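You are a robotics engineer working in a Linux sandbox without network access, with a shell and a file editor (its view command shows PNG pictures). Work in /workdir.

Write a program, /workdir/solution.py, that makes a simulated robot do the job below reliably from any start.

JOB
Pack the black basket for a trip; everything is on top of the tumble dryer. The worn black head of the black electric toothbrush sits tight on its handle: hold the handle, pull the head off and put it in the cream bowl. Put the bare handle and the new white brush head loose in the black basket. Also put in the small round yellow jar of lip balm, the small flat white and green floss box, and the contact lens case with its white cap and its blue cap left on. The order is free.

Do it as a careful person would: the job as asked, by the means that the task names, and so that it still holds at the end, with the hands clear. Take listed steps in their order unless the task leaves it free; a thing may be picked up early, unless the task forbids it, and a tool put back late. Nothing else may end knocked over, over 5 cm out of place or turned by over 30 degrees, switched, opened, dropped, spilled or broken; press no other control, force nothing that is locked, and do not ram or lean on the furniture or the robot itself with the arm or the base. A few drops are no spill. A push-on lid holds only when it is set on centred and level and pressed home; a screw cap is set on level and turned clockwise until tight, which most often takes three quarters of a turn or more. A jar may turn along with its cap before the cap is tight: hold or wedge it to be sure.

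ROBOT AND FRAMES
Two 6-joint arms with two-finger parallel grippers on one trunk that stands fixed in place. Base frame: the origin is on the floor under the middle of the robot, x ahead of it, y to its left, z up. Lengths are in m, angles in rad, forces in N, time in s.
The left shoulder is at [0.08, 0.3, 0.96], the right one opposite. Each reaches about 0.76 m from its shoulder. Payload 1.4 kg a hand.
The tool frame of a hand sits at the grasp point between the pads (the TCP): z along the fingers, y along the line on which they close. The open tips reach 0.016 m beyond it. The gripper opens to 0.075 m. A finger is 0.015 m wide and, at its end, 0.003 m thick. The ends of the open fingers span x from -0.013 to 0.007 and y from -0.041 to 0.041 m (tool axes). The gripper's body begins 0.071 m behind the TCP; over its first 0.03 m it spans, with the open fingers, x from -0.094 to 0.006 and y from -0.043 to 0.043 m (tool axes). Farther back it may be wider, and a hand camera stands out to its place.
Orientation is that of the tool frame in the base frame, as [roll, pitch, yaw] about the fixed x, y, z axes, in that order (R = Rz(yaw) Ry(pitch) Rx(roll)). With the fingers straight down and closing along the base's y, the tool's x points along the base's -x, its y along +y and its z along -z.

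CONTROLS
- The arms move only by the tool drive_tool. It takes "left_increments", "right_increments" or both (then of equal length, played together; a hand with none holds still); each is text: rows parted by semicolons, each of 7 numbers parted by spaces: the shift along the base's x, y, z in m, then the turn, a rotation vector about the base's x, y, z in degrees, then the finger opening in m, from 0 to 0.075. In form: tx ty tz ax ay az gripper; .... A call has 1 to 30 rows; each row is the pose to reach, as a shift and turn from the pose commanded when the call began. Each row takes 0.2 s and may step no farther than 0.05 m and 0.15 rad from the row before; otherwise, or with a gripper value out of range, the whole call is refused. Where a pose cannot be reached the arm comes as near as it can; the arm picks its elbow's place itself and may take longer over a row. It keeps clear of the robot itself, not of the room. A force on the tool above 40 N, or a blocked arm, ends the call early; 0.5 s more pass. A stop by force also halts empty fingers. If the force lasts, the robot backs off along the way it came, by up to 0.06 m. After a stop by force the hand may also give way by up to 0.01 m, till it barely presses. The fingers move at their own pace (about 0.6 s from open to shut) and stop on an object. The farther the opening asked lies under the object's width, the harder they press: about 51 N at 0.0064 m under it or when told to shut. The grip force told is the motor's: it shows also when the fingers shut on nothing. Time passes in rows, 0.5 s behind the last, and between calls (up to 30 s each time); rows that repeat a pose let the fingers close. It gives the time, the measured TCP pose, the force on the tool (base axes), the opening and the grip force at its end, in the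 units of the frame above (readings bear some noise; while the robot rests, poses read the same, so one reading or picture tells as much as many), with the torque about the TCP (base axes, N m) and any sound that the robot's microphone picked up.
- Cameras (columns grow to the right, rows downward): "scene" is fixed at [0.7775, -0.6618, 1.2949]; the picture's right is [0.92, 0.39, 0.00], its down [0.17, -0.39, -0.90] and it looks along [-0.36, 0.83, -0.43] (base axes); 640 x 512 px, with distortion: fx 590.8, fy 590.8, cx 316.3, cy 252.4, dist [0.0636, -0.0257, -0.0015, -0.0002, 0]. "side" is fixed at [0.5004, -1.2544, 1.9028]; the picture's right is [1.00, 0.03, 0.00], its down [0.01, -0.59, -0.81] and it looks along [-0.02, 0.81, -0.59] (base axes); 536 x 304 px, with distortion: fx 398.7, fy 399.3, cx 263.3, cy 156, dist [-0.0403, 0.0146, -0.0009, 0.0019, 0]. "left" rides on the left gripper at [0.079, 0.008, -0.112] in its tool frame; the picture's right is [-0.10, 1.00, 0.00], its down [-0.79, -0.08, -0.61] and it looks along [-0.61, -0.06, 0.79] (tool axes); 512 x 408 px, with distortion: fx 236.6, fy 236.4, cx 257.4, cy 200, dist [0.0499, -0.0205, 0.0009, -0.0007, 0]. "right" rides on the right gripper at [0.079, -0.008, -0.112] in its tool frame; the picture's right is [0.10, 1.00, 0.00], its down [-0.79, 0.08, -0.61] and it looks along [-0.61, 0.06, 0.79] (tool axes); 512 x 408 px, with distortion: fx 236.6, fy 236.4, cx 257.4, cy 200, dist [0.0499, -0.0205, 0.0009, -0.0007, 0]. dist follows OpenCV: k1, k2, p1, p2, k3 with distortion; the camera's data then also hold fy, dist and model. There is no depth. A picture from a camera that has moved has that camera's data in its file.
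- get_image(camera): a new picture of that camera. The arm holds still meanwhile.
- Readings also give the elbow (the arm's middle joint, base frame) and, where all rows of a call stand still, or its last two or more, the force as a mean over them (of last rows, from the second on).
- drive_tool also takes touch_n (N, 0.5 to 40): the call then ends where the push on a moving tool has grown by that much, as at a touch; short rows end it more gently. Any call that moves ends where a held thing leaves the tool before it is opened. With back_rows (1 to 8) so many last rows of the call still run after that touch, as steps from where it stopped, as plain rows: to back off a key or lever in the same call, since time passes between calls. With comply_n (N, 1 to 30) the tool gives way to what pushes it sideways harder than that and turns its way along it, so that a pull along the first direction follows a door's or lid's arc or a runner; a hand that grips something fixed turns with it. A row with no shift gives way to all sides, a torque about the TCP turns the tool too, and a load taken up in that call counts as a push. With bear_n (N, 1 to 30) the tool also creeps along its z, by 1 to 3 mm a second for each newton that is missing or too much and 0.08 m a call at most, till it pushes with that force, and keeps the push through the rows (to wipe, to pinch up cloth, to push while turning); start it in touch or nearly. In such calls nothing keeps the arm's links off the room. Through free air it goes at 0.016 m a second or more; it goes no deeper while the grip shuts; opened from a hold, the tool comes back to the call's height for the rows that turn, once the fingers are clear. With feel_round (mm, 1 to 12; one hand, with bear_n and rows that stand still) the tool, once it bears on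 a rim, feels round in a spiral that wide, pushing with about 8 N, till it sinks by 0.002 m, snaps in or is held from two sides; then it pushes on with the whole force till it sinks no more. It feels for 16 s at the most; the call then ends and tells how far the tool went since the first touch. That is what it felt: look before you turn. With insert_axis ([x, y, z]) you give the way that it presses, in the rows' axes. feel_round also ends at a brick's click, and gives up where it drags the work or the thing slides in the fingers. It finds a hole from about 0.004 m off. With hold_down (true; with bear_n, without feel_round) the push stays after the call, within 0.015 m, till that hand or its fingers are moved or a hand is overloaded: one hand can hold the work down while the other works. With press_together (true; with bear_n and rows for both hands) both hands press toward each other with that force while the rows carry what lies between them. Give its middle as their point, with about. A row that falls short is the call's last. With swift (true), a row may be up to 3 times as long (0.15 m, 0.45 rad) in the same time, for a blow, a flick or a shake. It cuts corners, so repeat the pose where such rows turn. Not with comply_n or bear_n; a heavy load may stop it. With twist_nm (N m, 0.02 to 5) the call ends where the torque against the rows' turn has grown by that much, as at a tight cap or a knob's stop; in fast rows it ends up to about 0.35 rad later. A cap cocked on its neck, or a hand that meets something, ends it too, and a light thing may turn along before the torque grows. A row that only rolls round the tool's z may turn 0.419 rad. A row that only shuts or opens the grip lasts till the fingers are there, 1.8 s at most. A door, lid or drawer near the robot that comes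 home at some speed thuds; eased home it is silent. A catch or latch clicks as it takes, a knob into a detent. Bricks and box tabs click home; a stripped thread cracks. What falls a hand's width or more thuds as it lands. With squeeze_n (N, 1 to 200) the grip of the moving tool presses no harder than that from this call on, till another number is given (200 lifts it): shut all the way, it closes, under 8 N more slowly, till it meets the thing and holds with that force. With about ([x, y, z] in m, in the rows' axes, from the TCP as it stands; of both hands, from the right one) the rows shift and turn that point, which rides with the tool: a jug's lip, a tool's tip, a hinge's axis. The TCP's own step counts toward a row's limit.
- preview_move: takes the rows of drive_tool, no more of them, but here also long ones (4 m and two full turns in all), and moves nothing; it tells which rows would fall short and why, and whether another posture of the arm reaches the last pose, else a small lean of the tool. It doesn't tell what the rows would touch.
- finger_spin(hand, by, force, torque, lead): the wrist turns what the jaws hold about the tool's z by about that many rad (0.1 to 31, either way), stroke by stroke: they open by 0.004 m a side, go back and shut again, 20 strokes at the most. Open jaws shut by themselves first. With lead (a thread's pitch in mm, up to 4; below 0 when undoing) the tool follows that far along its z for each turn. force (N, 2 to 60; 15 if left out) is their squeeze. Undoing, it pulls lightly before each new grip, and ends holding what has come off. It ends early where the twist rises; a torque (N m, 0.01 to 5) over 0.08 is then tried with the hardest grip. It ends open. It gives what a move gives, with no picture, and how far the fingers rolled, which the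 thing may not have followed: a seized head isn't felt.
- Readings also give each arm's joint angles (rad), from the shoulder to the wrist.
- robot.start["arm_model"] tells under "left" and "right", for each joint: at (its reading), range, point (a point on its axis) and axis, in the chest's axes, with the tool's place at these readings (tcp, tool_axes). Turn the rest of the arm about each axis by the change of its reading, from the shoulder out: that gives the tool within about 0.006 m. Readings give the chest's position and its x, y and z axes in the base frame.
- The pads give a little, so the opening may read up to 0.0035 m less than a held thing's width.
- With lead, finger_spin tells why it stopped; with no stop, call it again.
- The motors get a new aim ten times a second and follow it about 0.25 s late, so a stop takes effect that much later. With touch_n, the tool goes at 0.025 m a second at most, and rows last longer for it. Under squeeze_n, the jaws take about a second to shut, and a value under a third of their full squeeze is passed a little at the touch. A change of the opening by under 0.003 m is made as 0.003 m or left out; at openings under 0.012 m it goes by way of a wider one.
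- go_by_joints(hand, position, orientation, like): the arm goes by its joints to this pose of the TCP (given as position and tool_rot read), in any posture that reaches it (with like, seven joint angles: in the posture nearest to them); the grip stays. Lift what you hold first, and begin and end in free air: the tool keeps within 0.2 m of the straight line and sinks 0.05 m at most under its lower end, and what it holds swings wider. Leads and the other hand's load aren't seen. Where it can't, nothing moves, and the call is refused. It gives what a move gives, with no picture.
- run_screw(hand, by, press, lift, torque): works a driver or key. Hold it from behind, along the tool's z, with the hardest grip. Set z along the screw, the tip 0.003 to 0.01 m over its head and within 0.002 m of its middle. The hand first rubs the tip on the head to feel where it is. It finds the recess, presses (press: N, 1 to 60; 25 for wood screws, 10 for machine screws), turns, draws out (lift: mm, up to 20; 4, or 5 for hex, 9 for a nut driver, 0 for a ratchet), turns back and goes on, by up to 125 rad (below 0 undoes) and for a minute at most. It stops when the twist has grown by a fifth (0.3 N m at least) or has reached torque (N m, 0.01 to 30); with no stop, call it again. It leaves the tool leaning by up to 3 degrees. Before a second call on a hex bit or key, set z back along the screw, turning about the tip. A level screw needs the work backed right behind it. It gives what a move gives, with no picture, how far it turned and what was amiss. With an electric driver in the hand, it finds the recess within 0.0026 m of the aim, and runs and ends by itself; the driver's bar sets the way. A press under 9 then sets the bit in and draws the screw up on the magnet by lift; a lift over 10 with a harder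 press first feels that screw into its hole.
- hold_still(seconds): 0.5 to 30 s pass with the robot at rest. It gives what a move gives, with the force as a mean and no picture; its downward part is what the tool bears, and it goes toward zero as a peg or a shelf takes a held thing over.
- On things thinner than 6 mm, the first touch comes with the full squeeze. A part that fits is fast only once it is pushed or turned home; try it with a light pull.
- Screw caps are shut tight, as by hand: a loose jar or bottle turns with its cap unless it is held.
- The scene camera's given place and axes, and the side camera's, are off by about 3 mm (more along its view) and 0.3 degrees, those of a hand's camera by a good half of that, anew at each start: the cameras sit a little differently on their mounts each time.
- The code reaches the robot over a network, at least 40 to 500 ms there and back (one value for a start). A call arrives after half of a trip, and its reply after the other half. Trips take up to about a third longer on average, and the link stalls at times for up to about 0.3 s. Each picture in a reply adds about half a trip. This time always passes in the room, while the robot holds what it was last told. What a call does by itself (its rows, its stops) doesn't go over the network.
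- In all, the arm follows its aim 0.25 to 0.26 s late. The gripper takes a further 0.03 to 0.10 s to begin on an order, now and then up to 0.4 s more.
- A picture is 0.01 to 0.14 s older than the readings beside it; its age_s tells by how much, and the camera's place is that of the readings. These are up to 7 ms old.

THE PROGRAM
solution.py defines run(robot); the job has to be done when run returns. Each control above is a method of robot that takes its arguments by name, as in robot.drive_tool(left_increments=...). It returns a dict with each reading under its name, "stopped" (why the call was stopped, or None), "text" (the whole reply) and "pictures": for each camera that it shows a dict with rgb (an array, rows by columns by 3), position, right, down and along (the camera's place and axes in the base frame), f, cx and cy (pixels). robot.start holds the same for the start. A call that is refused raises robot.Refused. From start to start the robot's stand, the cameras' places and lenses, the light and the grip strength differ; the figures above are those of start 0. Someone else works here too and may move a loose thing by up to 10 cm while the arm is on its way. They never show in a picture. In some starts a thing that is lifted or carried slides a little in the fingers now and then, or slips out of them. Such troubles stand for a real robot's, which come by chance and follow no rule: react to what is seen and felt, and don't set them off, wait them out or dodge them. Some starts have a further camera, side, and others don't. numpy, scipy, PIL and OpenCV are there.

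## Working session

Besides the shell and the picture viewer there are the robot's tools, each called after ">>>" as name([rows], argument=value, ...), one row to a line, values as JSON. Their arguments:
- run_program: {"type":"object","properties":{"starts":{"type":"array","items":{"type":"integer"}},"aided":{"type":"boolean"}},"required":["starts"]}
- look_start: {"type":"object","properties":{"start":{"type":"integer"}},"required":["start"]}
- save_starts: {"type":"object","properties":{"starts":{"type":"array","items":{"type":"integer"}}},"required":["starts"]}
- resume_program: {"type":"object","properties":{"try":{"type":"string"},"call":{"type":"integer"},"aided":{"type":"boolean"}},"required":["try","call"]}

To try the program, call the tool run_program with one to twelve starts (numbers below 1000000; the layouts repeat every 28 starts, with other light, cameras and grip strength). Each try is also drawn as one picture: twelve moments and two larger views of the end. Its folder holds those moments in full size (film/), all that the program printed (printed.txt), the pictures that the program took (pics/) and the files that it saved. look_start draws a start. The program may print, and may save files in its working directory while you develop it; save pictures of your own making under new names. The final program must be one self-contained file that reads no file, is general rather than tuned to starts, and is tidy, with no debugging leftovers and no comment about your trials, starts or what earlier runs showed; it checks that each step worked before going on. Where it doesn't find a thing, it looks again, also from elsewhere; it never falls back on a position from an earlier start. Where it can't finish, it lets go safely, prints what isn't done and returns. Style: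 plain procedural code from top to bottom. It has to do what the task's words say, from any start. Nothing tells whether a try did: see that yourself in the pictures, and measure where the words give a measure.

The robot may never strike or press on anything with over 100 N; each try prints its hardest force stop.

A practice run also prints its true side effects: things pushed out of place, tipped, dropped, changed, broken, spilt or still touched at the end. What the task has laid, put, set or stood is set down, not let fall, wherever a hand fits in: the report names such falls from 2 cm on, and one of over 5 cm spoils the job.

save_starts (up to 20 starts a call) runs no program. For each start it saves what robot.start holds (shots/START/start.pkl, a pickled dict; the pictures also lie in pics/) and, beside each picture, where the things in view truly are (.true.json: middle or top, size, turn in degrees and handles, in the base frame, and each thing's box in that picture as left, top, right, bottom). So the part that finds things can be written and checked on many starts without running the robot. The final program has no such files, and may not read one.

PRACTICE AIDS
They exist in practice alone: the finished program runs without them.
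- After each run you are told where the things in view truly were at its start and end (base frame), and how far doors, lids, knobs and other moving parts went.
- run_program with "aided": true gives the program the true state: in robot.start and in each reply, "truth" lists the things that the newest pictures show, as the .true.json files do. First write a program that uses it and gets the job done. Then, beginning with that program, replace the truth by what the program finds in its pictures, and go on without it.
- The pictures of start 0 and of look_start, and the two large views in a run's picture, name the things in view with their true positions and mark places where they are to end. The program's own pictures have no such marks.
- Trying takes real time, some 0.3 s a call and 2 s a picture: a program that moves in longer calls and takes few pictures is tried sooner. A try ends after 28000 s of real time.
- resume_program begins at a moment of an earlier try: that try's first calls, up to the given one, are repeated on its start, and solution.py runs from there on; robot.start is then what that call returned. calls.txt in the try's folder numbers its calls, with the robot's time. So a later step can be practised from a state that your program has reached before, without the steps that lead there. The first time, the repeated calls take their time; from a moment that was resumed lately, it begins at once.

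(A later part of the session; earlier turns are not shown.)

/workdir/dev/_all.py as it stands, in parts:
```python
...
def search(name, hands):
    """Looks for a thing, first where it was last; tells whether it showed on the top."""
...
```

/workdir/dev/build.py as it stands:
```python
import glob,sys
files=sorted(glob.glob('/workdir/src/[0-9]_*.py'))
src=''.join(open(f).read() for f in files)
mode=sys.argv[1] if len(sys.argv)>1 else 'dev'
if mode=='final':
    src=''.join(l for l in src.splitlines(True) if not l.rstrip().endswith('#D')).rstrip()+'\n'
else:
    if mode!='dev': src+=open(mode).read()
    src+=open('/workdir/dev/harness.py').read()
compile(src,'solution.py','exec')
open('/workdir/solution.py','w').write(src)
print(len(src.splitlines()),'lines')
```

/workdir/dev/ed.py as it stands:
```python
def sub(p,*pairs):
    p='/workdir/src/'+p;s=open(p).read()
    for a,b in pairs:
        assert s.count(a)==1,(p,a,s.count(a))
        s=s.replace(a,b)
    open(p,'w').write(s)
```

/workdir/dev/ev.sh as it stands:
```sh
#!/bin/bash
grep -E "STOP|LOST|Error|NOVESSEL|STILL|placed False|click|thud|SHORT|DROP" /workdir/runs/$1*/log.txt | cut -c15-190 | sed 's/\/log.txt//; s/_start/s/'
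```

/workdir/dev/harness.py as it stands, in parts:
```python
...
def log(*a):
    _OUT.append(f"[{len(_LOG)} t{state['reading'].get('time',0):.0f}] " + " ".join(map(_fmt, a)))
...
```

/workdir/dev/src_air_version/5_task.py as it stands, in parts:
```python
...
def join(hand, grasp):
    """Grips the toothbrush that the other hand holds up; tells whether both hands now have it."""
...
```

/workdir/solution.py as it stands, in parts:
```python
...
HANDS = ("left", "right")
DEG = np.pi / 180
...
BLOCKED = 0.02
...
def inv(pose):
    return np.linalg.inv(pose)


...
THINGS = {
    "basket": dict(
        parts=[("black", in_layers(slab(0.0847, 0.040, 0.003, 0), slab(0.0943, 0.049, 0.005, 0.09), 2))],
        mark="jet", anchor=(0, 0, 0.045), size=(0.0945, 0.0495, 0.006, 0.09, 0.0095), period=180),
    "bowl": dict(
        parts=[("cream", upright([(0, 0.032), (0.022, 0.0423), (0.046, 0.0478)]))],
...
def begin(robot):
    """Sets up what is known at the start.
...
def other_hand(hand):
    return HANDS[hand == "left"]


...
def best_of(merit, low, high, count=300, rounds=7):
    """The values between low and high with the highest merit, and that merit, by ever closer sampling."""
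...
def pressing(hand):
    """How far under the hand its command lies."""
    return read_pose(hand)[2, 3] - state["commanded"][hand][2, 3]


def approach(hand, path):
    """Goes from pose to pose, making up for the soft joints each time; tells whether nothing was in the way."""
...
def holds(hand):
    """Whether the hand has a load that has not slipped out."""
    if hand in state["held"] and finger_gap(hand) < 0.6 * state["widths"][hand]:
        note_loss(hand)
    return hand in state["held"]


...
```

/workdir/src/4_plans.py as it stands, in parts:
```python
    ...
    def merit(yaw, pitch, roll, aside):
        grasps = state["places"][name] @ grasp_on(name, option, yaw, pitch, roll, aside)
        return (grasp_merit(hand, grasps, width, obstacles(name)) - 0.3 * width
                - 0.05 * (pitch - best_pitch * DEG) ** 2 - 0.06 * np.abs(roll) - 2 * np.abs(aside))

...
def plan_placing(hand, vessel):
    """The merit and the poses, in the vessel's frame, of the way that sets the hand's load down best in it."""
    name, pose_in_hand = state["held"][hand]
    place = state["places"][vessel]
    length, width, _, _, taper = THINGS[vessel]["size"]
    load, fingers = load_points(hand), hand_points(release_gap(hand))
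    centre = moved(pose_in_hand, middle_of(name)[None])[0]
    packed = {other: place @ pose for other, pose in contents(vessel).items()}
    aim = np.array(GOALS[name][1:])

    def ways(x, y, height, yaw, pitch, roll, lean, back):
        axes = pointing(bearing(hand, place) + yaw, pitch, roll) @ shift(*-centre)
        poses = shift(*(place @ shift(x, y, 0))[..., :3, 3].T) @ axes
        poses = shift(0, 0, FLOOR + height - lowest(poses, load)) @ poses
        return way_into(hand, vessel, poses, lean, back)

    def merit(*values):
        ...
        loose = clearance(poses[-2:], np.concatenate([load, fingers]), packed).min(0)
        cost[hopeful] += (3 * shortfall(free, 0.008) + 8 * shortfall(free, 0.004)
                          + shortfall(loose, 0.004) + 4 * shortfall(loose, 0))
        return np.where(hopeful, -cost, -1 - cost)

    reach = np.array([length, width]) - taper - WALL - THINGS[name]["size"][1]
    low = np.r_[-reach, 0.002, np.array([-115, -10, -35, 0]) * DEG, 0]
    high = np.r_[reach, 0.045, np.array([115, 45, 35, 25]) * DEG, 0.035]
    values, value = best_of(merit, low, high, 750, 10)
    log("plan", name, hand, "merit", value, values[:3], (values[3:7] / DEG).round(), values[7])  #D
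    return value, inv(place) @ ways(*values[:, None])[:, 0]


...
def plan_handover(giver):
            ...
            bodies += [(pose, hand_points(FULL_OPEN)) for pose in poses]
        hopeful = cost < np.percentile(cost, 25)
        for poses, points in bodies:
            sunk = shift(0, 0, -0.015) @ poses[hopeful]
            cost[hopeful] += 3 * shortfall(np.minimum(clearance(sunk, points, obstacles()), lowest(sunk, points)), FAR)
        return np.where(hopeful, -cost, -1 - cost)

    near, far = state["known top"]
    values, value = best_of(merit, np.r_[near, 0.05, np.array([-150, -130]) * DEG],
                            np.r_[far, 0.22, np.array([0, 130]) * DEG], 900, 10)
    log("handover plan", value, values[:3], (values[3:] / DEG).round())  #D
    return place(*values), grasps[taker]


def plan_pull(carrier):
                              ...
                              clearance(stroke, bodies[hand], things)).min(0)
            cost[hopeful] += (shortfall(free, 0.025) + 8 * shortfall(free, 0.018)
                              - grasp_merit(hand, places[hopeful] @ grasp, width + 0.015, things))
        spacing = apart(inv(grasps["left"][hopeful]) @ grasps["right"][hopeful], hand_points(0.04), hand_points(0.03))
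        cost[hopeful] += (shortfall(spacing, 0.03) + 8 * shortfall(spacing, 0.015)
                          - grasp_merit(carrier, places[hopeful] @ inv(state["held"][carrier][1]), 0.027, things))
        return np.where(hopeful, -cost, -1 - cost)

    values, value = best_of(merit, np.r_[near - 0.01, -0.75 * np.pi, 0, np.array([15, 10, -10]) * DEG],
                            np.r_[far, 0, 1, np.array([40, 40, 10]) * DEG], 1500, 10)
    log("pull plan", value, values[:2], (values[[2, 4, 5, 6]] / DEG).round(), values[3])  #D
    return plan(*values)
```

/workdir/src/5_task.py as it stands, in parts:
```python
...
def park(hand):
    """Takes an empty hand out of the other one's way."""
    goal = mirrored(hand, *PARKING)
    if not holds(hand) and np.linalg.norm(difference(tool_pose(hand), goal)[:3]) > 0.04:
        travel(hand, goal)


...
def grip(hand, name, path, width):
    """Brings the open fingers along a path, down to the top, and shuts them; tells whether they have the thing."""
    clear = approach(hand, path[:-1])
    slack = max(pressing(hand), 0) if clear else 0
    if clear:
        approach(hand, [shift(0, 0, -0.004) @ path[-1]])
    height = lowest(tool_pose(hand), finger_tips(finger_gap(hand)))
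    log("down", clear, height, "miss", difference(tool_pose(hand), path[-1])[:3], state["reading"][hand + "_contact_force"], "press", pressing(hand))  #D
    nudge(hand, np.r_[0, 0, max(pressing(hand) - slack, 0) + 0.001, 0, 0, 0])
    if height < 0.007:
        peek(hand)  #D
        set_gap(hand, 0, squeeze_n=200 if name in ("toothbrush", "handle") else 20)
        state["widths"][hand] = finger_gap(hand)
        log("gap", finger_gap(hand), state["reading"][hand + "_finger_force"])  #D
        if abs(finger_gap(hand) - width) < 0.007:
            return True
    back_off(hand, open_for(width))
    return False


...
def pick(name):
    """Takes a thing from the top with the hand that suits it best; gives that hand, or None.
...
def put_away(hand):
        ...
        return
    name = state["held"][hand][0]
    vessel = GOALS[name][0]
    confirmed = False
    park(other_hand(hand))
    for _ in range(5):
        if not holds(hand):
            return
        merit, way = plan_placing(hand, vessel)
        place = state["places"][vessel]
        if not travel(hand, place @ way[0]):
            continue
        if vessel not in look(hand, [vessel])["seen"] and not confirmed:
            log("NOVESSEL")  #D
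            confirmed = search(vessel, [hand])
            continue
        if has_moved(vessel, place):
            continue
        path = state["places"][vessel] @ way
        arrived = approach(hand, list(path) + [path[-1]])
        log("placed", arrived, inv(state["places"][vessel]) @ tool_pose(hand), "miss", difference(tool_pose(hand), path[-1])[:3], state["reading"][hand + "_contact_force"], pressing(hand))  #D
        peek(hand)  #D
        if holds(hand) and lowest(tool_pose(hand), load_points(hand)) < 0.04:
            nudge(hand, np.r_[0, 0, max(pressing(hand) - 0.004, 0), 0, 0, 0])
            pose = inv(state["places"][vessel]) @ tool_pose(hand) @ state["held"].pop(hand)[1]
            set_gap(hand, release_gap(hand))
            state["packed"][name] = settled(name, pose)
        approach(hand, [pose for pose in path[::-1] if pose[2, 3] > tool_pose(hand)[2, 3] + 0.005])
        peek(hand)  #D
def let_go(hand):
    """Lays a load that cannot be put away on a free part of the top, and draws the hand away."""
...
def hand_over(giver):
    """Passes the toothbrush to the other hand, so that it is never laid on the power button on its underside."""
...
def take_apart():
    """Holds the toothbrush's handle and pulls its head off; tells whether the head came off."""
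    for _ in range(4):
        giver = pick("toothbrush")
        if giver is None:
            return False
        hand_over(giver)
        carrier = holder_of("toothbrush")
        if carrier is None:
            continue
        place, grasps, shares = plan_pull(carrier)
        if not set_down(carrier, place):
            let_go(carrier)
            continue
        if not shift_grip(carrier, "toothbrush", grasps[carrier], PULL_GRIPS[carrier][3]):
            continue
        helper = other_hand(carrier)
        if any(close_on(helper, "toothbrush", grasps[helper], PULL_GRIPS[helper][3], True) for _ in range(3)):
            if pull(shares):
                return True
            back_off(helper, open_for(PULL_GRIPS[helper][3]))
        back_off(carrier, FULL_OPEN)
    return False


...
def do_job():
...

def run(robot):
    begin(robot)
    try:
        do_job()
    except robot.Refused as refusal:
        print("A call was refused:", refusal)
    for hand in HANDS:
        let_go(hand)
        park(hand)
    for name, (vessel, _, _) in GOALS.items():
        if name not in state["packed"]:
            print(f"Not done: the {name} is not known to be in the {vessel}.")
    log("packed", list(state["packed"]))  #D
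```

```bash
cd /workdir && dev/ev.sh 020; grep -E "pull plan|handover|set down|cpu" runs/020*/log.txt | cut -c6-220
```

```text
020_start27/log.txt:[124 t176] handover plan -0.0224 [0.4354,-0.0945,0.1118] [-53.,-29.]
020_start27/log.txt:[132 t195] handover gap 0.0272
020_start27/log.txt:[135 t203] pull plan -0.0663 [0.3365,0.2288] [-97.,21.,39.,-7.] 0.0285
020_start27/log.txt:[139 t215] set down toothbrush (-0.147,0.146,0.000|-98,t0) [-0.0019,-0.0031,-0.009] 0.0192
020_start27/log.txt:[187 t276] set down handle (-0.049,-0.135,0.000|180,t0) [-0.0056,-0.0026,-0.0036] 0.0102
020_start27/log.txt:cpu 33
020_start32/log.txt:[122 t200] handover plan -0.0283 [0.4358,-0.0644,0.1415] [-54.,-32.]
020_start32/log.txt:[130 t221] handover gap 0.0273
020_start32/log.txt:[133 t229] pull plan -0.0899 [0.3453,0.2188] [-100.,15.,40.,-7.] 0.0000
020_start32/log.txt:[137 t242] set down toothbrush (-0.137,0.144,0.000|-99,t0) [0.0003,-0.0002,-0.0051] 0.0090
020_start32/log.txt:[182 t307] set down handle (-0.025,-0.137,0.000|-179,t0) [-0.0041,-0.0009,-0.0046] 0.0128
020_start32/log.txt:cpu 31
020_start33/log.txt:[121 t178] handover plan -0.0297 [0.4088,-0.0983,0.1485] [-53.,-29.]
020_start33/log.txt:[129 t198] handover gap 0.0270
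020_start33/log.txt:[132 t206] pull plan -0.0551 [0.3462,0.1813] [-101.,20.,40.,-4.] 0.0928
020_start33/log.txt:[137 t220] set down toothbrush (-0.141,0.156,0.000|-100,t0) [-0.0007,-0.0011,-0.0101] 0.0161
020_start33/log.txt:[182 t279] set down handle (-0.021,0.181,0.000|-144,t0) [-0.005,-0.0067,-0.0116] 0.0337
020_start33/log.txt:cpu 31
020_start34/log.txt:[123 t193] handover plan -0.0318 [0.436,0.2249,0.1589] [-18.,-29.]
020_start34/log.txt:[131 t212] handover gap 0.0270
020_start34/log.txt:[134 t217] pull plan -0.0380 [0.4131,0.1467] [-104.,23.,38.,-5.] 0.0000
020_start34/log.txt:[139 t233] set down toothbrush (-0.127,0.164,0.000|-104,t0) [0.0022,0.0002,-0.0088] 0.0222
020_start34/log.txt:[182 t288] set down handle (-0.035,0.157,0.000|-161,t0) [-0.0051,-0.0045,-0.0094] 0.0223
020_start34/log.txt:cpu 33
020_start35/log.txt:[123 t182] handover plan -0.0227 [0.4394,-0.1037,0.1133] [-53.,-31.]
020_start35/log.txt:[131 t202] handover gap 0.0271
020_start35/log.txt:[134 t209] pull plan -0.0758 [0.3462,0.2215] [-99.,18.,40.,-3.] 0.0091
020_start35/log.txt:[138 t222] set down toothbrush (-0.144,0.142,0.000|-99,t0) [-0.001,-0.0012,-0.0076] 0.0188
020_start35/log.txt:[184 t286] set down handle (-0.042,-0.131,0.000|180,t0) [-0.0056,-0.0021,-0.0033] 0.0107
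020_start35/log.txt:cpu 31
```

View /workdir/runs/020_start32/film.png

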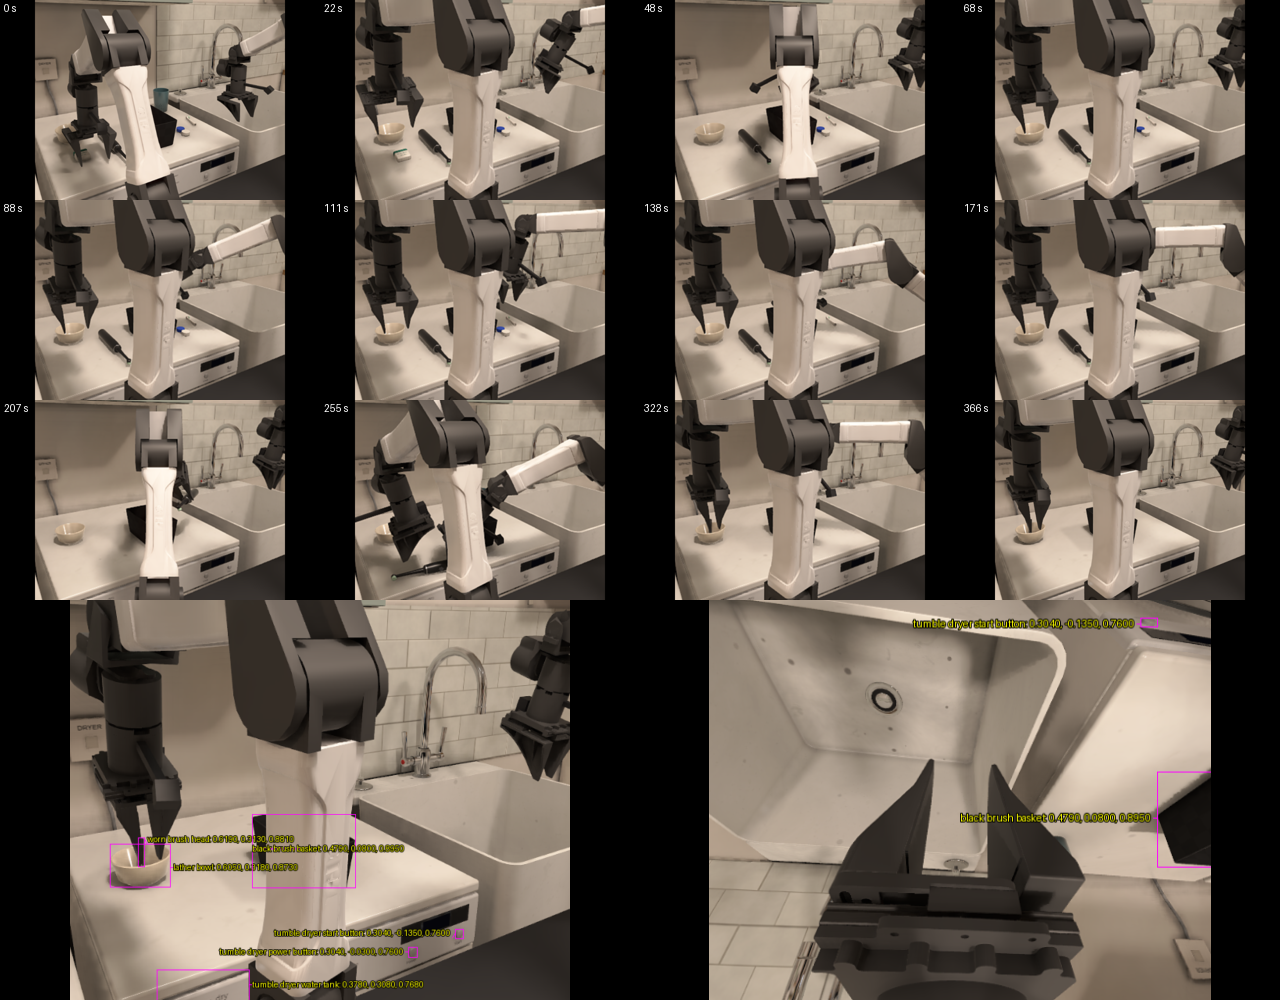

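```bash
cd /workdir && cat dev/drops2.py; python dev/build.py dev/drops2.py; cut -c1-200 runs/020_start33/log.txt | sed -n '60,130p'
```

```text
_follow = follow
_drops = dict.fromkeys(("floss", "lip balm", "lens case", "new head", "toothbrush"), 1)
def follow(hand, path, step=ROW_STEP, **options):
    if hand in state["held"]:
        name = state["held"][hand][0]
        rng = np.random.default_rng(int(state["reading"]["time"] * 1000))
        path = np.array(path)
        high = np.nonzero(lowest(path, load_points(hand)) > rng.uniform(0.03, 0.06))[0]
        if _drops.get(name, 0) < 1 and len(high) and lowest(tool_pose(hand), load_points(hand)) < 0.03:
            _drops[name] = _drops.get(name, 0) + 1
            k = min(high[0] + rng.integers(0, 4), len(path) - 1)
            _follow(hand, path[:k + 1], step)
            log("DROP", name, tool_pose(hand))
            set_gap(hand, finger_gap(hand) + 0.012)
            set_gap(hand, 0)
            return False
    return _follow(hand, path, step, **options)
1706 lines
[96 t142] peek right  |baske 5,-6,-1 |bowl 14,-5
[97 t145] gap 0.0090 36.3
[97 t145] plan new head right merit -0.0314 [-0.0199,0.0073,0.016] [-32.,19.,2.,5.] 0.0192
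[97 t145] travel right 19 margin 0.0030 top 0.9865
[99 t151] look right  |baske 5,-6,-1 |mug 6,-17 |bowl 17,-5 |tooth 10,-5,-3 ||held new h 5,-4,1 y-54 t5/87 foot0.952
[104 t157] placed True <-0.030,0.006,0.041|7,19,2> miss [-0.0006,0.,-0.004] [-9.4, -8.3, 1.1] 0.0134
[105 t157] peek right  |baske 5,-6,-1 |bowl 17,-5 ||held new h 4,-4,-0 y-91 t1/90 foot0.87
[112 t164] peek right  |baske 5,-6,-1 |bowl 17,-5
[112 t164] pick toothbrush -0.0082 -inf
[112 t164] travel right 19 margin 0.0030 top 1.02
[113 t168] grasp toothbrush left <0.469,0.167,0.863|-3,34,-0>
[113 t168] travel left 13 margin 0.0030 top 1.017
[115 t172] look left  |baske 5,-7,-1 |mug 6,-17 |bowl 20,-2 |tooth 9,-6,-1
[118 t175] down True 0.0026 miss [0.0014,0.0002,-0.0026] [-6.4, 1.0, 4.5] press 0.0079
[120 t176] peek left  |baske 5,-7,-1 |bowl 20,-2
[121 t178] gap 0.0272 57.2
[121 t178] handover plan -0.0297 [0.4088,-0.0983,0.1485] [-53.,-29.]
[121 t178] travel left 21 margin -0.0013 top 1.011
[122 t184] travel right 26 margin 0.0030 top 1.017
[128 t196] peek right  |baske 5,-7,-1 |bowl 20,-2 ||held tooth 4,-7,3 y-3 t28/87 foot0.976
[129 t198] handover gap 0.0270
[131 t202] travel left 19 margin 0.0004 top 1.049
[132 t206] pull plan -0.0551 [0.3462,0.1813] [-101.,20.,40.,-4.] 0.0928
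[132 t206] travel right 22 margin -0.0059 top 0.9978
[137 t220] set down toothbrush (-0.141,0.156,0.000|-100,t0) [-0.0007,-0.0011,-0.0101] 0.0161
[139 t221] peek right  |baske 5,-7,-1 |bowl 20,-2 ||held tooth 8,-6,0 y-179 t1/89 foot0.852
[143 t224] down True 0.0068 miss [-0.0024,-0.0024,-0.0065] [2.3, 1.3, 2.5] press 0.0107
[145 t225] peek right  |baske 5,-7,-1 |bowl 20,-2
[146 t227] gap 0.0272 58.1
[146 t227] grasp toothbrush left <0.368,0.288,0.864|-101,20,0>
[146 t227] travel left 18 margin 0.0075 top 1.02
[148 t232] look left  |baske 5,-8,-1 |tooth 3,-2,2
[151 t236] down True 0.0011 miss [-0.0013,-0.001,-0.0011] [0.7, 2.0, 7.6] press 0.0084
[153 t237] peek left  |baske 5,-8,-1 |bowl 20,-2
[154 t238] gap 0.0095 58.3
[156 t241] pull [0.007,-0.004,0.002,-0.013,-0.03,-0.003] [0.01,-0.002,0.004,0.004,0.015,-0.001] 0.0095 0.0270 False
[157 t242] pull [0.014,-0.006,0.003,-0.019,-0.066,-0.003] [0.019,-0.004,0.008,0.013,0.049,0.008] 0.0095 0.0270 False
[158 t244] pull [0.023,-0.007,0.005,-0.022,-0.111,-0.003] [0.029,-0.005,0.014,0.022,0.084,0.017] 0.0095 0.0270 False
[159 t245] pull [0.03,-0.008,0.008,-0.027,-0.151,0.001] [0.037,-0.006,0.021,0.031,0.122,0.027] 0.0095 0.0270 False
[160 t245] HEARD heard: pop
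[160 t247] pull [-0.004,-0.004,0.004,-0.009,-0.017,0.007] [0.081,-0.003,0.011,0.006,0.032,0.005] 0.0095 0.0270 True
[160 t247] plan worn head left merit -0.0798 [0.0006,0.0018,0.0181] [45.,45.,-7.,7.] 0.0043
[160 t247] travel left 25 margin 0.0002 top 0.9367
[163 t257] look left  |bowl 11,4 ||held worn  3,-1,1 y109 t24/117 foot0.908 ||held handl 7,-5,4 y98 t6/103 foot0.849
[169 t262] placed True <0.007,0.007,0.047|42,45,-7> miss [-0.0016,0.0002,-0.0033] [-3.2, 0.8, 1.7] 0.0101
[170 t262] peek left  |baske 5,-8,-1 |bowl 11,3 ||held worn  2,-1,1 y102 t19/114 foot0.866 ||held handl 7,-5,4 y98 t6/103 foot0.849
[177 t269] peek left  |baske 5,-8,-1 |bowl 11,3 ||held handl 7,-4,4 y98 t6/103 foot0.849
[177 t269] travel left 16 margin 0.0062 top 1.02
[178 t273] travel right 12 margin 0.0030 top 0.9033
[182 t279] set down handle (-0.021,0.181,0.000|-144,t0) [-0.005,-0.0067,-0.0116] 0.0337
[184 t280] peek right  |baske 5,-8,-1 |bowl 11,3 ||held handl 9,-9,5 y123 t3/94 foot0.849
[188 t284] down True 0.0077 miss [-0.0011,-0.0012,-0.0064] [6.5, 9.4, 4.8] press 0.0163
[191 t288] pick handle -0.0082 -inf
[191 t288] travel right 29 margin 0.0030 top 1.02
[193 t296] grasp handle left <0.467,0.207,0.864|34,19,0>
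[193 t296] travel left 13 margin 0.0070 top 1.019
[195 t299] look left  |baske 4,-6,-1 |bowl 17,-0 |handl 7,-7,0
[198 t302] down True 0.0026 miss [0.0002,0.0007,-0.0026] [-3.5, 0.4, 3.9] press 0.0113
[200 t303] peek left  |baske 4,-6,-1 |bowl 17,-0
[201 t305] gap 0.0270 57.6
[201 t305] plan handle left merit -0.0710 [-0.0026,0.0031,0.0242] [27.,19.,5.,20.] 0.0171
[201 t305] travel left 18 margin 0.0030 top 1.002
[203 t311] look left  |baske 4,-6,-1 |mug 27,-26 |bowl 11,-9 ||held handl 4,-4,-1 y-27 t16/75 foot0.948
[209 t318] placed True <-0.008,0.002,0.052|-5,19,5> miss [-0.0006,0.0017,-0.0055] [-4.0, 3.2, 0.5] 0.0099
[210 t318] peek left  |baske 4,-6,-1 |bowl 11,-9 ||held handl 5,-3,0 y1 t5/90 foot0.877
[217 t326] peek left  |baske 4,-6,-1 |bowl 11,-9
[217 t326] travel left 14 margin 0.0100 top 1.04
[219 t329] look left  |baske 5,-7,-1 |bowl -0,-4
[219 t329] travel left 8 margin 0.0100 top 1.041
[221 t332] look left  |baske 5,-8,-1 |bowl 9,-9
[221 t332] travel left 10 margin 0.0100 top 1.009
```

```bash
cd /workdir && python - <<'E'
import glob,re
rows=[]
for f in sorted(glob.glob('runs/01[1-9]*/log.txt')+glob.glob('runs/02*/log.txt')):
    last=None
    L=open(f).read().splitlines()
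    for i,l in enumerate(L):
        m=re.search(r'\] (grasp|set down) (\w+( head| balm| case)?)',l)
        if m: last=m.group(1)+' '+m.group(2)
        m=re.search(r'\] down (\w+) (\S+)',l)
        if m: rows.append((last,float(m.group(2)),m.group(1),f[5:17]))
import collections
d=collections.defaultdict(list)
for r in rows: d[r[0]].append(r[1])
for k,v in d.items(): print(k,len(v),sorted(round(x*1e3) for x in v)[-12:], 'min',round(min(v)*1e3))
print([r for r in rows if r[1]>0.006])
E
```

```text
grasp floss 30 [1, 1, 1, 1, 1, 1, 2, 2, 2, 2, 3, 3] min -3
grasp lip balm 32 [0, 0, 0, 0, 0, 1, 1, 1, 3, 3, 4, 4] min -4
grasp lens case 30 [0, 0, 0, 0, 0, 0, 0, 1, 1, 1, 2, 2] min -3
grasp new head 31 [0, 1, 1, 1, 1, 1, 1, 1, 1, 2, 2, 2] min -2
grasp toothbrush 66 [3, 3, 3, 3, 4, 4, 5, 6, 9, 9, 14, 20] min -3
set down toothbrush 28 [4, 4, 4, 5, 5, 5, 5, 5, 6, 6, 7, 34] min -3
set down handle 24 [1, 1, 1, 2, 2, 3, 3, 4, 5, 6, 8, 8] min -1
grasp worn head 4 [0, 1, 1, 5] min 0
grasp handle 7 [-5, 0, 0, 0, 1, 3, 5] min -5
[('set down toothbrush', 0.0063, 'True', '012_start14/'), ('grasp toothbrush', 0.0088, 'True', '015_start22/'), ('grasp toothbrush', 0.0138, 'False', '015_start22/'), ('grasp toothbrush', 0.0087, 'True', '015_start22/'), ('grasp toothbrush', 0.02, 'False', '015_start22/'), ('set down toothbrush', 0.0341, 'False', '015_start22/'), ('set down toothbrush', 0.0068, 'True', '020_start33/'), ('set down handle', 0.0077, 'True', '020_start33/'), ('set down handle', 0.0082, 'True', '020_start34/')]
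```

```bash
cd /workdir && python - <<'E'
import glob,re
for f in sorted(glob.glob('runs/01[0-9]*/log.txt')+glob.glob('runs/02*/log.txt')):
    L=open(f).read().splitlines()
    seq=[]
    for l in L:
        m=re.search(r'\] grasp (\w+( head| balm| case)?) (left|right)',l)
        if m: seq.append(m.group(1).split()[0][:5])
        if 'LOST' in l: seq.append('LOST')
        if 'DROP' in l: seq.append('DROP')
        if 'NOVESSEL' in l: seq.append('NOVESSEL')
        m=re.search(r'\] plan (\w+)',l)
        if m: seq.append('>')
    print(f[5:16],' '.join(seq))
E
```

```text
010_start7/ floss > lip > lens > new > tooth tooth tooth tooth tooth > handl >
010_start8/ floss > lip > lens > new > tooth tooth tooth > NOVESSEL handl > NOVESSEL
010_start9/ floss > lip > lens > new > tooth tooth
011_start10 floss > lip > lens > new > tooth tooth > > worn worn worn worn worn
011_start11 floss > lip > LOST lip > lens > new > tooth tooth > > NOVESSEL > worn worn worn worn worn handl handl handl handl handl
011_start12 floss floss > lip > lens > new > tooth tooth > > > worn worn worn worn worn handl handl handl handl handl
011_start9/ floss > lip lip > LOST lip > lens > new > tooth tooth > > worn worn worn worn worn handl handl handl handl handl
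012_start13 floss > lip > lens > new > tooth tooth > >
012_start14 floss > lip > lens > new new new > tooth tooth > >
012_start15 floss > lip > lens > new > > tooth tooth > NOVESSEL > > >
012_start16 floss > lip > lens > new new > tooth tooth > >
012_start17 floss > lip > lens > new > tooth tooth > > >
012_start18 floss > lip > lens > new > tooth tooth > >
013_start19 tooth > NOVESSEL > >
013_start21 tooth > > >
014_start19 floss > lip > lens > new > tooth tooth > > LOST handl >
014_start20 floss > lip > lens > new > tooth tooth > >
014_start21 floss > lip lip > lens lens > new > tooth tooth > >
015_start22 floss > DROP LOST floss > lip > DROP LOST lip > lens > DROP LOST lens > new > DROP LOST new > tooth DROP LOST tooth tooth tooth tooth tooth tooth
015_start23 floss > DROP LOST floss > lip > DROP LOST lip > lens > DROP LOST lens > new > DROP LOST new new new > tooth DROP LOST tooth tooth > DROP LOST > DROP LOST handl >
015_start24 floss > DROP LOST floss > lip > DROP LOST lip > lens > DROP LOST lens > new > DROP LOST new > tooth DROP LOST tooth tooth > DROP LOST > DROP LOST handl >
016_start22 tooth tooth tooth
017_start22 tooth tooth tooth tooth > >
018_start25 floss > lip > lens > new > tooth tooth > >
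018_start26 floss > lip > lens > new > tooth tooth > >
018_start28 floss > lip > lens > new > tooth tooth > >
019_start29 floss > lip > lens > new > tooth tooth > DROP LOST DROP LOST handl handl >
019_start30 floss > lip > lens > new > tooth tooth > DROP LOST worn > DROP LOST handl >
019_start31 floss > lip > lens > new > tooth tooth > DROP LOST > DROP
020_start27 floss > lip lip > lens > new > tooth tooth > > >
020_start32 floss > lip > lens > new > tooth tooth > >
020_start33 floss > lip > lens > new > tooth tooth > handl >
020_start34 floss > lip lip > lens > new > tooth tooth > handl handl >
020_start35 floss > lip > lens > new > tooth tooth > >
```

```bash
cd /workdir && grep -n -A9 "pick lip balm" runs/020_start27/log.txt | cut -c1-190 | head -24; echo; grep -A8 "pick lip balm" runs/020_start34/log.txt | cut -c1-190| head -24; echo; grep -A22 "set down handle" runs/020_start34/log.txt | cut -c1-190; echo; grep -A14 "plan worn" runs/020_start27/log.txt | cut -c1-190
```

```text
28:[39 t59] pick lip balm -0.0155 -inf
29-[39 t59] travel left 17 margin 0.0030 top 1.02
30-[40 t63] grasp lip balm right <0.544,-0.033,0.866|73,33,0>
31-[40 t63] travel right 19 margin 0.0100 top 1.018
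32-[42 t68] look right  |baske 4,5,0 |lip b 10,16 |lens  4,14,-3
33:[42 t68] pick lip balm -0.0176 -inf
34-[42 t68] grasp lip balm right <0.551,-0.018,0.865|82,40,-1>
35-[42 t68] travel right 5 margin 0.0100 top 0.9142
36-[44 t70] look right  |baske 7,6,1 |lip b 9,12 |lens  6,9,-0
37-[47 t74] down True 0.0035 miss [0.0001,0.0026,-0.0033] [-12.0, -6.0, 1.9] press 0.0161
38-[49 t75] peek right  |baske 7,6,1 |bowl -2,7
39-[50 t77] gap 0.0349 19.2
40-[50 t77] plan lip balm right merit -0.0350 [0.0475,0.0126,0.0067] [45.,35.,-15.,8.] 0.0283
41-[50 t77] travel right 16 margin 0.0030 top 0.9894
42-[52 t83] look right  |baske 7,6,1 ||held lip b 9,10,5 y92 t19/18 foot0.93

[39 t64] pick lip balm -0.0164 -inf
[39 t64] travel left 19 margin 0.0012 top 1.02
[40 t68] grasp lip balm right <0.597,-0.135,0.867|63,37,1>
[40 t68] travel right 17 margin 0.0100 top 1.018
[42 t72] look right  |baske 9,5,0 |lip b 15,12 |lens  10,15,-3 |new h 27,8,-11
[42 t72] pick lip balm -0.0181 -inf
[42 t72] grasp lip balm right <0.572,-0.158,0.865|-16,28,0>
[42 t72] travel right 15 margin 0.0025 top 0.9137
[44 t77] look right  |baske 10,5,0 |mug 19,3 |lip b 15,0 |lens  14,0,1 |new h 18,3,-12
[47 t81] down True 0.0027 miss [0.004,-0.0002,-0.0028] [-13.6, -2.9, 1.1] press 0.0119
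[49 t82] peek right  |baske 10,5,0 |bowl 3,6
[50 t85] gap 0.0350 16.5
[50 t85] plan lip balm right merit -0.0323 [0.05,0.011,0.0073] [55.,35.,-17.,7.] 0.0350
[50 t85] travel right 25 margin 0.0030 top 0.9878

[182 t288] set down handle (-0.035,0.157,0.000|-161,t0) [-0.0051,-0.0045,-0.0094] 0.0223
[184 t289] peek right  |baske 10,3,0 |bowl 7,12 ||held handl 15,5,7 y113 t3/92 foot0.85
[188 t293] down True 0.0082 miss [-0.0013,-0.0022,-0.0075] [0.0, -0.2, 1.7] press 0.0082
[191 t297] pick handle -0.0082 -inf
[191 t297] travel right 27 margin 0.0041 top 1.02
[193 t304] grasp handle left <0.506,0.143,0.866|19,19,0>
[193 t304] travel left 15 margin 0.0070 top 1.018
[195 t308] look left  |baske 9,5,-0 |handl 4,4,0
[195 t308] pick handle -0.0082 -inf
[195 t308] grasp handle left <0.493,0.148,0.866|18,19,0>
[195 t308] travel left 4 margin 0.0059 top 0.9198
[197 t310] look left  |baske 9,5,-1 |bowl 7,21 |handl 4,4,0
[200 t314] down True 0.0009 miss [-0.0019,0.0004,-0.001] [-3.8, 1.6, 2.4] press 0.0086
[202 t315] peek left  |baske 9,5,-1 |bowl 7,21
[203 t316] gap 0.0272 53.9
[203 t316] plan handle left merit -0.1080 [-0.0013,-0.0134,0.0204] [31.,28.,-14.,12.] 0.0089
[203 t316] travel left 18 margin 0.0030 top 1.002
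[205 t322] look left  |baske 8,6,-1 |mug 31,-7 ||held handl 6,7,1 y-14 t27/74 foot0.95
[211 t329] placed True <-0.004,-0.014,0.059|-1,29,-15> miss [-0.0019,0.0012,-0.0067] [-2.1, 0.4, 2.4] 0.0106
[212 t329] peek left  |baske 8,6,-1 |bowl 7,21 ||held handl 7,8,0 y-9 t17/82 foot0.875
[219 t337] peek left  |baske 8,6,0 |bowl 7,21
[219 t337] travel left 18 margin 0.0100 top 1.04
[221 t341] look left  |baske 8,6,1 |bowl 4,11

[163 t242] plan worn head left merit -0.0748 [0.005,0.0043,0.0094] [-94.,6.,16.,11.] 0.0246
[163 t242] travel left 14 margin 0.0028 top 0.9354
[165 t246] look left  |bowl 3,27 ||held worn  6,17,2 y-24 t37/70 foot0.913 ||held handl 10,6,0 y93 t8/101 foot0.85
[165 t246] plan worn head left merit -0.0769 [0.0043,0.0058,0.0111] [-84.,6.,18.,6.] 0.0177
[165 t246] travel left 5 margin 0.0030 top 0.9498
[167 t249] look left  |bowl 4,27 ||held worn  4,17,0 y-25 t35/72 foot0.919 ||held handl 10,6,0 y93 t8/101 foot0.85
[173 t255] placed True <0.009,0.003,0.041|-79,6,19> miss [-0.003,-0.0025,-0.004] [6.0, 0.2, 4.2] 0.0119
[174 t255] peek left  |baske 8,5,1 |bowl 4,26 ||held worn  3,17,-1 y-35 t32/69 foot0.867 ||held handl 9,6,-0 y93 t8/101 foot0.85
[181 t261] peek left  |baske 8,5,1 |bowl 5,27 ||held handl 9,7,-0 y93 t8/101 foot0.85
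[181 t261] travel left 15 margin 0.0030 top 1.02
[182 t265] travel right 26 margin 0.0030 top 1.005
[187 t276] set down handle (-0.049,-0.135,0.000|180,t0) [-0.0056,-0.0026,-0.0036] 0.0102
[189 t276] peek right  |baske 8,5,1 |bowl 5,27 ||held handl 16,1,0 y146 t2/92 foot0.849
[193 t281] down True 0.0009 miss [0.0002,0.,-0.0009] [-6.5, -4.0, 1.5] press 0.0077
[195 t282] peek right  |baske 8,5,1 |bowl 5,27
[196 t283] gap 0.0272 50.3
[196 t283] plan handle right merit -0.0926 [-0.004,0.0082,0.0091] [-43.,33.,11.,11.] 0.0189
[196 t283] travel right 17 margin 0.0030 top 1.003
```

```bash
cd /workdir/dev && cp -r ../src src_v5 && python - <<'E'
from ed import sub
sub('5_task.py',
("    if height < 0.007:\n", "    if height < 0.004 + THINGS[name][\"size\"][3] / 4:\n"),
("""    for _ in range(4):
        giver = pick("toothbrush")
        if giver is None:
            return False
        hand_over(giver)
        carrier""", """    turned = False
    for _ in range(4):
        giver = pick("toothbrush")
        if giver is None:
            return False
        for _ in range(2):
            if not turned and holds(giver):
                hand_over(giver)
                turned = holds(other_hand(giver))
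        carrier"""),
("        merit, way = plan_placing(hand, vessel)\n", "        way = plan_placing(hand, vessel)\n"),
("        arrived = approach(hand, list(path) + [path[-1]])\n", "        approach(hand, [*path, path[-1]])\n"),
('log("placed", arrived, ', 'log("placed", pressing(hand) < BLOCKED, '),
("""def run(robot):
    begin(robot)
    try:
        do_job()
    except robot.Refused as refusal:
        print("A call was refused:", refusal)
    for hand in HANDS:
        let_go(hand)
        park(hand)
""", """def clear_hands():
    for hand in HANDS:
        let_go(hand)
        park(hand)


def run(robot):
    begin(robot)
    for stage in (do_job, clear_hands):
        try:
            stage()
        except robot.Refused as refusal:
            print("A call was refused:", refusal)
"""),
)
sub('4_plans.py',
('"""The merit and the poses, in the vessel\'s frame, of the way that sets the hand\'s load down best in it."""','"""The poses, in the vessel\'s frame, of the way that sets the hand\'s load down best in it."""'),
("    values, value = best_of(merit, low, high, 750, 10)\n","    values = best_of(merit, low, high, 750, 10)[0]\n"),
('"merit", value, values[:3]','"merit", merit(*np.repeat(values[:, None], 3, 1) + np.array([0, 1e-5, 2e-5])).max(), values[:3]'),
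("    return value, inv(place) @ ways(*values[:, None])[:, 0]\n","    return inv(place) @ ways(*values[:, None])[:, 0]\n"),
("""    values, value = best_of(merit, np.r_[near, 0.05, np.array([-150, -130]) * DEG],
                            np.r_[far, 0.22, np.array([0, 130]) * DEG], 900, 10)
""","""    values = best_of(merit, np.r_[near, 0.05, np.array([-150, -130]) * DEG],
                     np.r_[far, 0.22, np.array([0, 130]) * DEG], 900, 10)[0]
"""),
('log("handover plan", value, ','log("handover plan", '),
("""    values, value = best_of(merit, np.r_[near - 0.01, -0.75 * np.pi, 0, np.array([15, 10, -10]) * DEG],
                            np.r_[far, 0, 1, np.array([40, 40, 10]) * DEG], 1500, 10)
""","""    values = best_of(merit, np.r_[near - 0.01, -0.75 * np.pi, 0, np.array([15, 10, -10]) * DEG],
                     np.r_[far, 0, 1, np.array([40, 40, 10]) * DEG], 1500, 10)[0]
"""),
('log("pull plan", value, ','log("pull plan", '),
)
E
cd /workdir && sed -i 's/"merit", merit(\*np.repeat(values\[:, None\], 3, 1) + np.array(\[0, 1e-5, 2e-5\])).max(), //' src/4_plans.py && grep -n 'log("plan"' src/4_plans.py && python dev/build.py final && python -m pyflakes solution.py; awk 'length>120{print FILENAME": "FNR": "length}' solution.py; python - <<'E'
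import re
s=open('/workdir/solution.py').read()
for n in re.findall(r'^(?:def )?([A-Za-z_]+)(?:\(| =)',s,flags=re.M):
    if len(re.findall(r'\b'+n+r'\b',s))<2: print('unused',n)
E
python dev/build.py dev/drops2.py
```

```text
134:    log("plan", name, hand, values[:3], (values[3:7] / DEG).round(), values[7])  #D
1614 lines
solution.py: 479: 123
solution.py: 662: 123
solution.py: 1130: 122
solution.py: 1368: 121
solution.py: 1506: 122
unused run
1714 lines
python3.13: No module named pyflakes
```

>>> run_program(starts=[36,37,38], aided=true)

```text
start 36: the program ran to its end; ended at 417 s after 267 calls; force stops 0; side effects: none; picture: runs/021_start36/film.png
truly, at the start (base frame, m): electric toothbrush middle [0.506, 0.17, 0.866], turned -90.0 degrees; black brush basket top [0.48, 0.03, 0.853], turned 0.0 degrees; lip balm jar middle [0.54, -0.08, 0.863], turned -90.0 degrees; sealed floss box middle [0.47, 0.27, 0.858], turned -90.0 degrees; contact lens case middle [0.45, -0.09, 0.856], turned 0.0 degrees; new brush head middle [0.519, -0.181, 0.856], turned 0.0 degrees; tumble dryer water tank middle [0.378, 0.258, 0.768], slid to 0.0 (shut 0.0, open 0.2); worn brush head middle [0.389, 0.17, 0.865], turned -90.0 degrees; tumble dryer start button middle [0.304, -0.185, 0.76], slid to -0.0 (shut 0.0, open 0.002); lather bowl middle [0.6, 0.27, 0.873], turned -90.0 degrees; washing machine start button middle [0.324, 0.445, 0.76], slid to -0.0 (shut 0.0, open 0.002); white lens case cap middle [0.434, -0.09, 0.86], turned 0.0 degrees; blue lens case cap middle [0.466, -0.09, 0.86], turned 0.0 degrees; tumble dryer program dial middle [0.296, 0.075, 0.776], turned to 0.0 degrees (shut 0.0, open 315.0); black brush basket middle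 [0.48, 0.03, 0.895], turned 0.0 degrees; blue hand towel middle [0.581, 0.535, 0.858], its own corners [[0.428, 0.434, 0.855], [0.728, 0.434, 0.854], [0.729, 0.442, 0.863], [0.431, 0.443, 0.864]], 58% lying open
truly, at the end (base frame, m): electric toothbrush middle [0.476, 0.035, 0.884], turned 71.0 degrees; black brush basket top [0.48, 0.03, 0.853], turned 0.0 degrees; lip balm jar middle [0.53, 0.049, 0.867], turned -63.0 degrees; sealed floss box middle [0.444, 0.022, 0.862], turned -180.0 degrees; new brush head middle [0.459, 0.059, 0.869], turned -52.0 degrees; tumble dryer water tank middle [0.378, 0.258, 0.768], slid to 0.0 (shut 0.0, open 0.2); tumble dryer start button middle [0.304, -0.185, 0.76], slid to -0.0 (shut 0.0, open 0.002); lather bowl middle [0.6, 0.27, 0.873], turned -90.0 degrees; worn brush head middle [0.607, 0.264, 0.882], turned 61.0 degrees; blue hand towel middle [0.581, 0.535, 0.858], its own corners [[0.428, 0.434, 0.855], [0.728, 0.434, 0.854], [0.729, 0.442, 0.863], [0.431, 0.443, 0.864]], 58% lying open; tumble dryer program dial middle [0.296, 0.075, 0.776], turned to 0.0 degrees (shut 0.0, open 315.0); tumble dryer power button middle [0.304, -0.08, 0.76], slid to -0.0 (shut 0.0, open 0.002); black brush basket middle [0.48, 0.03, 0.895], turned 0.0 degrees; blue lens case cap middle [0.493, 0.043, 0.864], turned 83.0 degrees; white lens case cap middle [0.49, 0.011, 0.864], turned 83.0 degrees; washing machine program dial middle [0.316, 0.705, 0.776], turned to 0.0 degrees (shut 0.0, open 315.0)
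truly, parts that move: tumble dryer water tank slides from 0 (shut) to 200 (open) mm: 0 at the start, 0 to 0 on the way, 0 at the end; tumble dryer start button slides from 0 (shut) to 2 (open) mm: -0 at the start, -0 to -0 on the way, -0 at the end; washing machine start button slides from 0 (shut) to 2 (open) mm: -0 at the start, -0 to -0 on the way, -0 at the end; tumble dryer program dial turns from 0 (shut) to 315 (open) degrees: 0 at the start, 0 to 0 on the way, 0 at the end; tumble dryer power button slides from 0 (shut) to 2 (open) mm: -0 at the start, -0 to -0 on the way, -0 at the end; washing machine program dial turns from 0 (shut) to 315 (open) degrees: 0 at the start, 0 to 0 on the way, 0 at the end; toothbrush power button slides from 0 (shut) to 3 (open) mm: -0 at the start, -0 to -0 on the way, -0 at the end; tumble dryer door turns from 0 (shut) to 130 (open) degrees: 0 at the start, 0 to 0 on the way, 0 at the end

start 37: the program ran to its end; ended at 391 s after 243 calls; force stops 0; side effects: none; picture: runs/021_start37/film.png
truly, at the start (base frame, m): electric toothbrush middle [0.556, 0.12, 0.866], turned -90.0 degrees; black brush basket top [0.53, -0.02, 0.853], turned 0.0 degrees; lip balm jar middle [0.59, -0.13, 0.863], turned -90.0 degrees; sealed floss box middle [0.52, 0.22, 0.858], turned -90.0 degrees; contact lens case middle [0.5, -0.14, 0.856], turned 0.0 degrees; new brush head middle [0.569, -0.231, 0.856], turned 0.0 degrees; tumble dryer start button middle [0.354, -0.235, 0.76], slid to -0.0 (shut 0.0, open 0.002); tumble dryer water tank middle [0.428, 0.208, 0.768], slid to 0.0 (shut 0.0, open 0.2); washing machine start button middle [0.374, 0.395, 0.76], slid to -0.0 (shut 0.0, open 0.002);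 white lens case cap middle [0.484, -0.14, 0.86], turned 0.0 degrees; worn brush head middle [0.439, 0.12, 0.865], turned -90.0 degrees; blue lens case cap middle [0.516, -0.14, 0.86], turned 0.0 degrees; tumble dryer power button middle [0.354, -0.13, 0.76], slid to -0.0 (shut 0.0, open 0.002); washing machine power button middle [0.374, 0.5, 0.76], slid to -0.0 (shut 0.0, open 0.002); lather bowl middle [0.65, 0.22, 0.873], turned -90.0 degrees; tumble dryer program dial middle [0.346, 0.025, 0.776], turned to 0.0 degrees (shut 0.0, open 315.0)
truly, at the end (base frame, m): electric toothbrush middle [0.529, -0.033, 0.884], turned -95.0 degrees; black brush basket top [0.53, -0.021, 0.853], turned 1.0 degrees; lip balm jar middle [0.58, 0.0, 0.867], turned -68.0 degrees; sealed floss box middle [0.504, -0.029, 0.862], turned 179.0 degrees; new brush head middle [0.504, 0.008, 0.869], turned -88.0 degrees; tumble dryer start button middle [0.354, -0.235, 0.76], slid to -0.0 (shut 0.0, open 0.002); tumble dryer water tank middle [0.428, 0.208, 0.768], slid to 0.0 (shut 0.0, open 0.2); tumble dryer power button middle [0.354, -0.13, 0.76], slid to -0.0 (shut 0.0, open 0.002); blue hand towel middle [0.631, 0.485, 0.858], its own corners [[0.478, 0.384, 0.855], [0.778, 0.384, 0.854], [0.779, 0.392, 0.863], [0.481, 0.393, 0.864]], 58% lying open; lather bowl middle [0.65, 0.22, 0.873], turned -90.0 degrees; black brush basket middle [0.53, -0.021, 0.895], turned 1.0 degrees; worn brush head middle [0.661, 0.218, 0.881], turned 151.0 degrees; white lens case cap middle [0.544, -0.037, 0.864], turned 86.0 degrees; tumble dryer program dial middle [0.346, 0.025, 0.776], turned to 0.0 degrees (shut 0.0, open 315.0); blue lens case cap middle [0.546, -0.005, 0.864], turned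 86.0 degrees; laundry pod middle [0.545, 0.728, 0.863], turned -93.0 degrees
truly, parts that move: tumble dryer start button slides from 0 (shut) to 2 (open) mm: -0 at the start, -0 to -0 on the way, -0 at the end; tumble dryer water tank slides from 0 (shut) to 200 (open) mm: 0 at the start, 0 to 0 on the way, 0 at the end; washing machine start button slides from 0 (shut) to 2 (open) mm: -0 at the start, -0 to -0 on the way, -0 at the end; tumble dryer power button slides from 0 (shut) to 2 (open) mm: -0 at the start, -0 to -0 on the way, -0 at the end; washing machine power button slides from 0 (shut) to 2 (open) mm: -0 at the start, -0 to -0 on the way, -0 at the end; tumble dryer program dial turns from 0 (shut) to 315 (open) degrees: 0 at the start, 0 to 0 on the way, 0 at the end; washing machine program dial turns from 0 (shut) to 315 (open) degrees: 0 at the start, 0 to 0 on the way, 0 at the end; toothbrush power button slides from 0 (shut) to 3 (open) mm: -0 at the start, -0 to -0 on the way, -0 at the end

start 38: the program ran to its end; ended at 367 s after 238 calls; force stops 0; side effects: toothbrush on the floor; picture: runs/021_start38/film.png
truly, at the start (base frame, m): electric toothbrush middle [0.506, 0.22, 0.866], turned -90.0 degrees; black brush basket top [0.48, 0.08, 0.853], turned 0.0 degrees; lip balm jar middle [0.54, -0.03, 0.863], turned -90.0 degrees; sealed floss box middle [0.47, 0.32, 0.858], turned -90.0 degrees; new brush head middle [0.519, -0.131, 0.856], turned 0.0 degrees; worn brush head middle [0.389, 0.22, 0.865], turned -90.0 degrees; tumble dryer water tank middle [0.378, 0.308, 0.768], slid to 0.0 (shut 0.0, open 0.2); lather bowl middle [0.6, 0.32, 0.873], turned -90.0 degrees; tumble dryer program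 dial middle [0.296, 0.125, 0.776], turned to 0.0 degrees (shut 0.0, open 315.0); tumble dryer start button middle [0.304, -0.135, 0.76], slid to -0.0 (shut 0.0, open 0.002); black brush basket middle [0.48, 0.08, 0.895], turned 0.0 degrees; washing machine start button middle [0.324, 0.495, 0.76], slid to -0.0 (shut 0.0, open 0.002); white lens case cap middle [0.434, -0.04, 0.86], turned 0.0 degrees; blue lens case cap middle [0.466, -0.04, 0.86], turned 0.0 degrees; blue hand towel middle [0.581, 0.585, 0.858], its own corners [[0.428, 0.484, 0.855], [0.728, 0.484, 0.854], [0.729, 0.492, 0.863], [0.431, 0.493, 0.864]], 58% lying open; tooth mug middle [0.7, -0.1, 0.898], turned -90.0 degrees
truly, at the end (base frame, m): electric toothbrush middle [0.263, 0.245, 0.014], turned -6.0 degrees; black brush basket top [0.48, 0.081, 0.853], turned 0.0 degrees; lip balm jar middle [0.531, 0.094, 0.867], turned -70.0 degrees; sealed floss box middle [0.446, 0.075, 0.862], turned -179.0 degrees; new brush head middle [0.455, 0.114, 0.87], turned -91.0 degrees; tumble dryer water tank middle [0.378, 0.308, 0.768], slid to 0.0 (shut 0.0, open 0.2); worn brush head middle [0.599, 0.323, 0.883], turned -11.0 degrees; lather bowl middle [0.6, 0.319, 0.873], turned -89.0 degrees; blue lens case cap middle [0.495, 0.101, 0.864], turned 85.0 degrees; black brush basket middle [0.48, 0.081, 0.895], turned 0.0 degrees; tumble dryer program dial middle [0.296, 0.125, 0.776], turned to 0.0 degrees (shut 0.0, open 315.0); tumble dryer start button middle [0.304, -0.135, 0.76], slid to -0.0 (shut 0.0, open 0.002); white lens case cap middle [0.492, 0.069, 0.864], turned 85.0 degrees; blue hand towel middle [0.581, 0.585, 0.858], its own corners [[0.428, 0.484, 0.855], [0.728, 0.484, 0.854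], [0.729, 0.492, 0.863], [0.431, 0.493, 0.864]], 58% lying open
truly, parts that move: tumble dryer water tank slides from 0 (shut) to 200 (open) mm: 0 at the start, 0 to 0 on the way, 0 at the end; tumble dryer program dial turns from 0 (shut) to 315 (open) degrees: 0 at the start, 0 to 0 on the way, 0 at the end; tumble dryer start button slides from 0 (shut) to 2 (open) mm: -0 at the start, -0 to -0 on the way, -0 at the end; washing machine start button slides from 0 (shut) to 2 (open) mm: -0 at the start, -0 to -0 on the way, -0 at the end; tumble dryer power button slides from 0 (shut) to 2 (open) mm: -0 at the start, -0 to -0 on the way, -0 at the end; toothbrush power button slides from 0 (shut) to 3 (open) mm: -0 at the start, -0 to -0 on the way, -0 at the end; tumble dryer door turns from 0 (shut) to 130 (open) degrees: 0 at the start, 0 to 0 on the way, 0 at the end; washing machine program dial turns from 0 (shut) to 315 (open) degrees: 0 at the start, 0 to 0 on the way, 0 at the end
Not done: the handle is not known to be in the basket.
```

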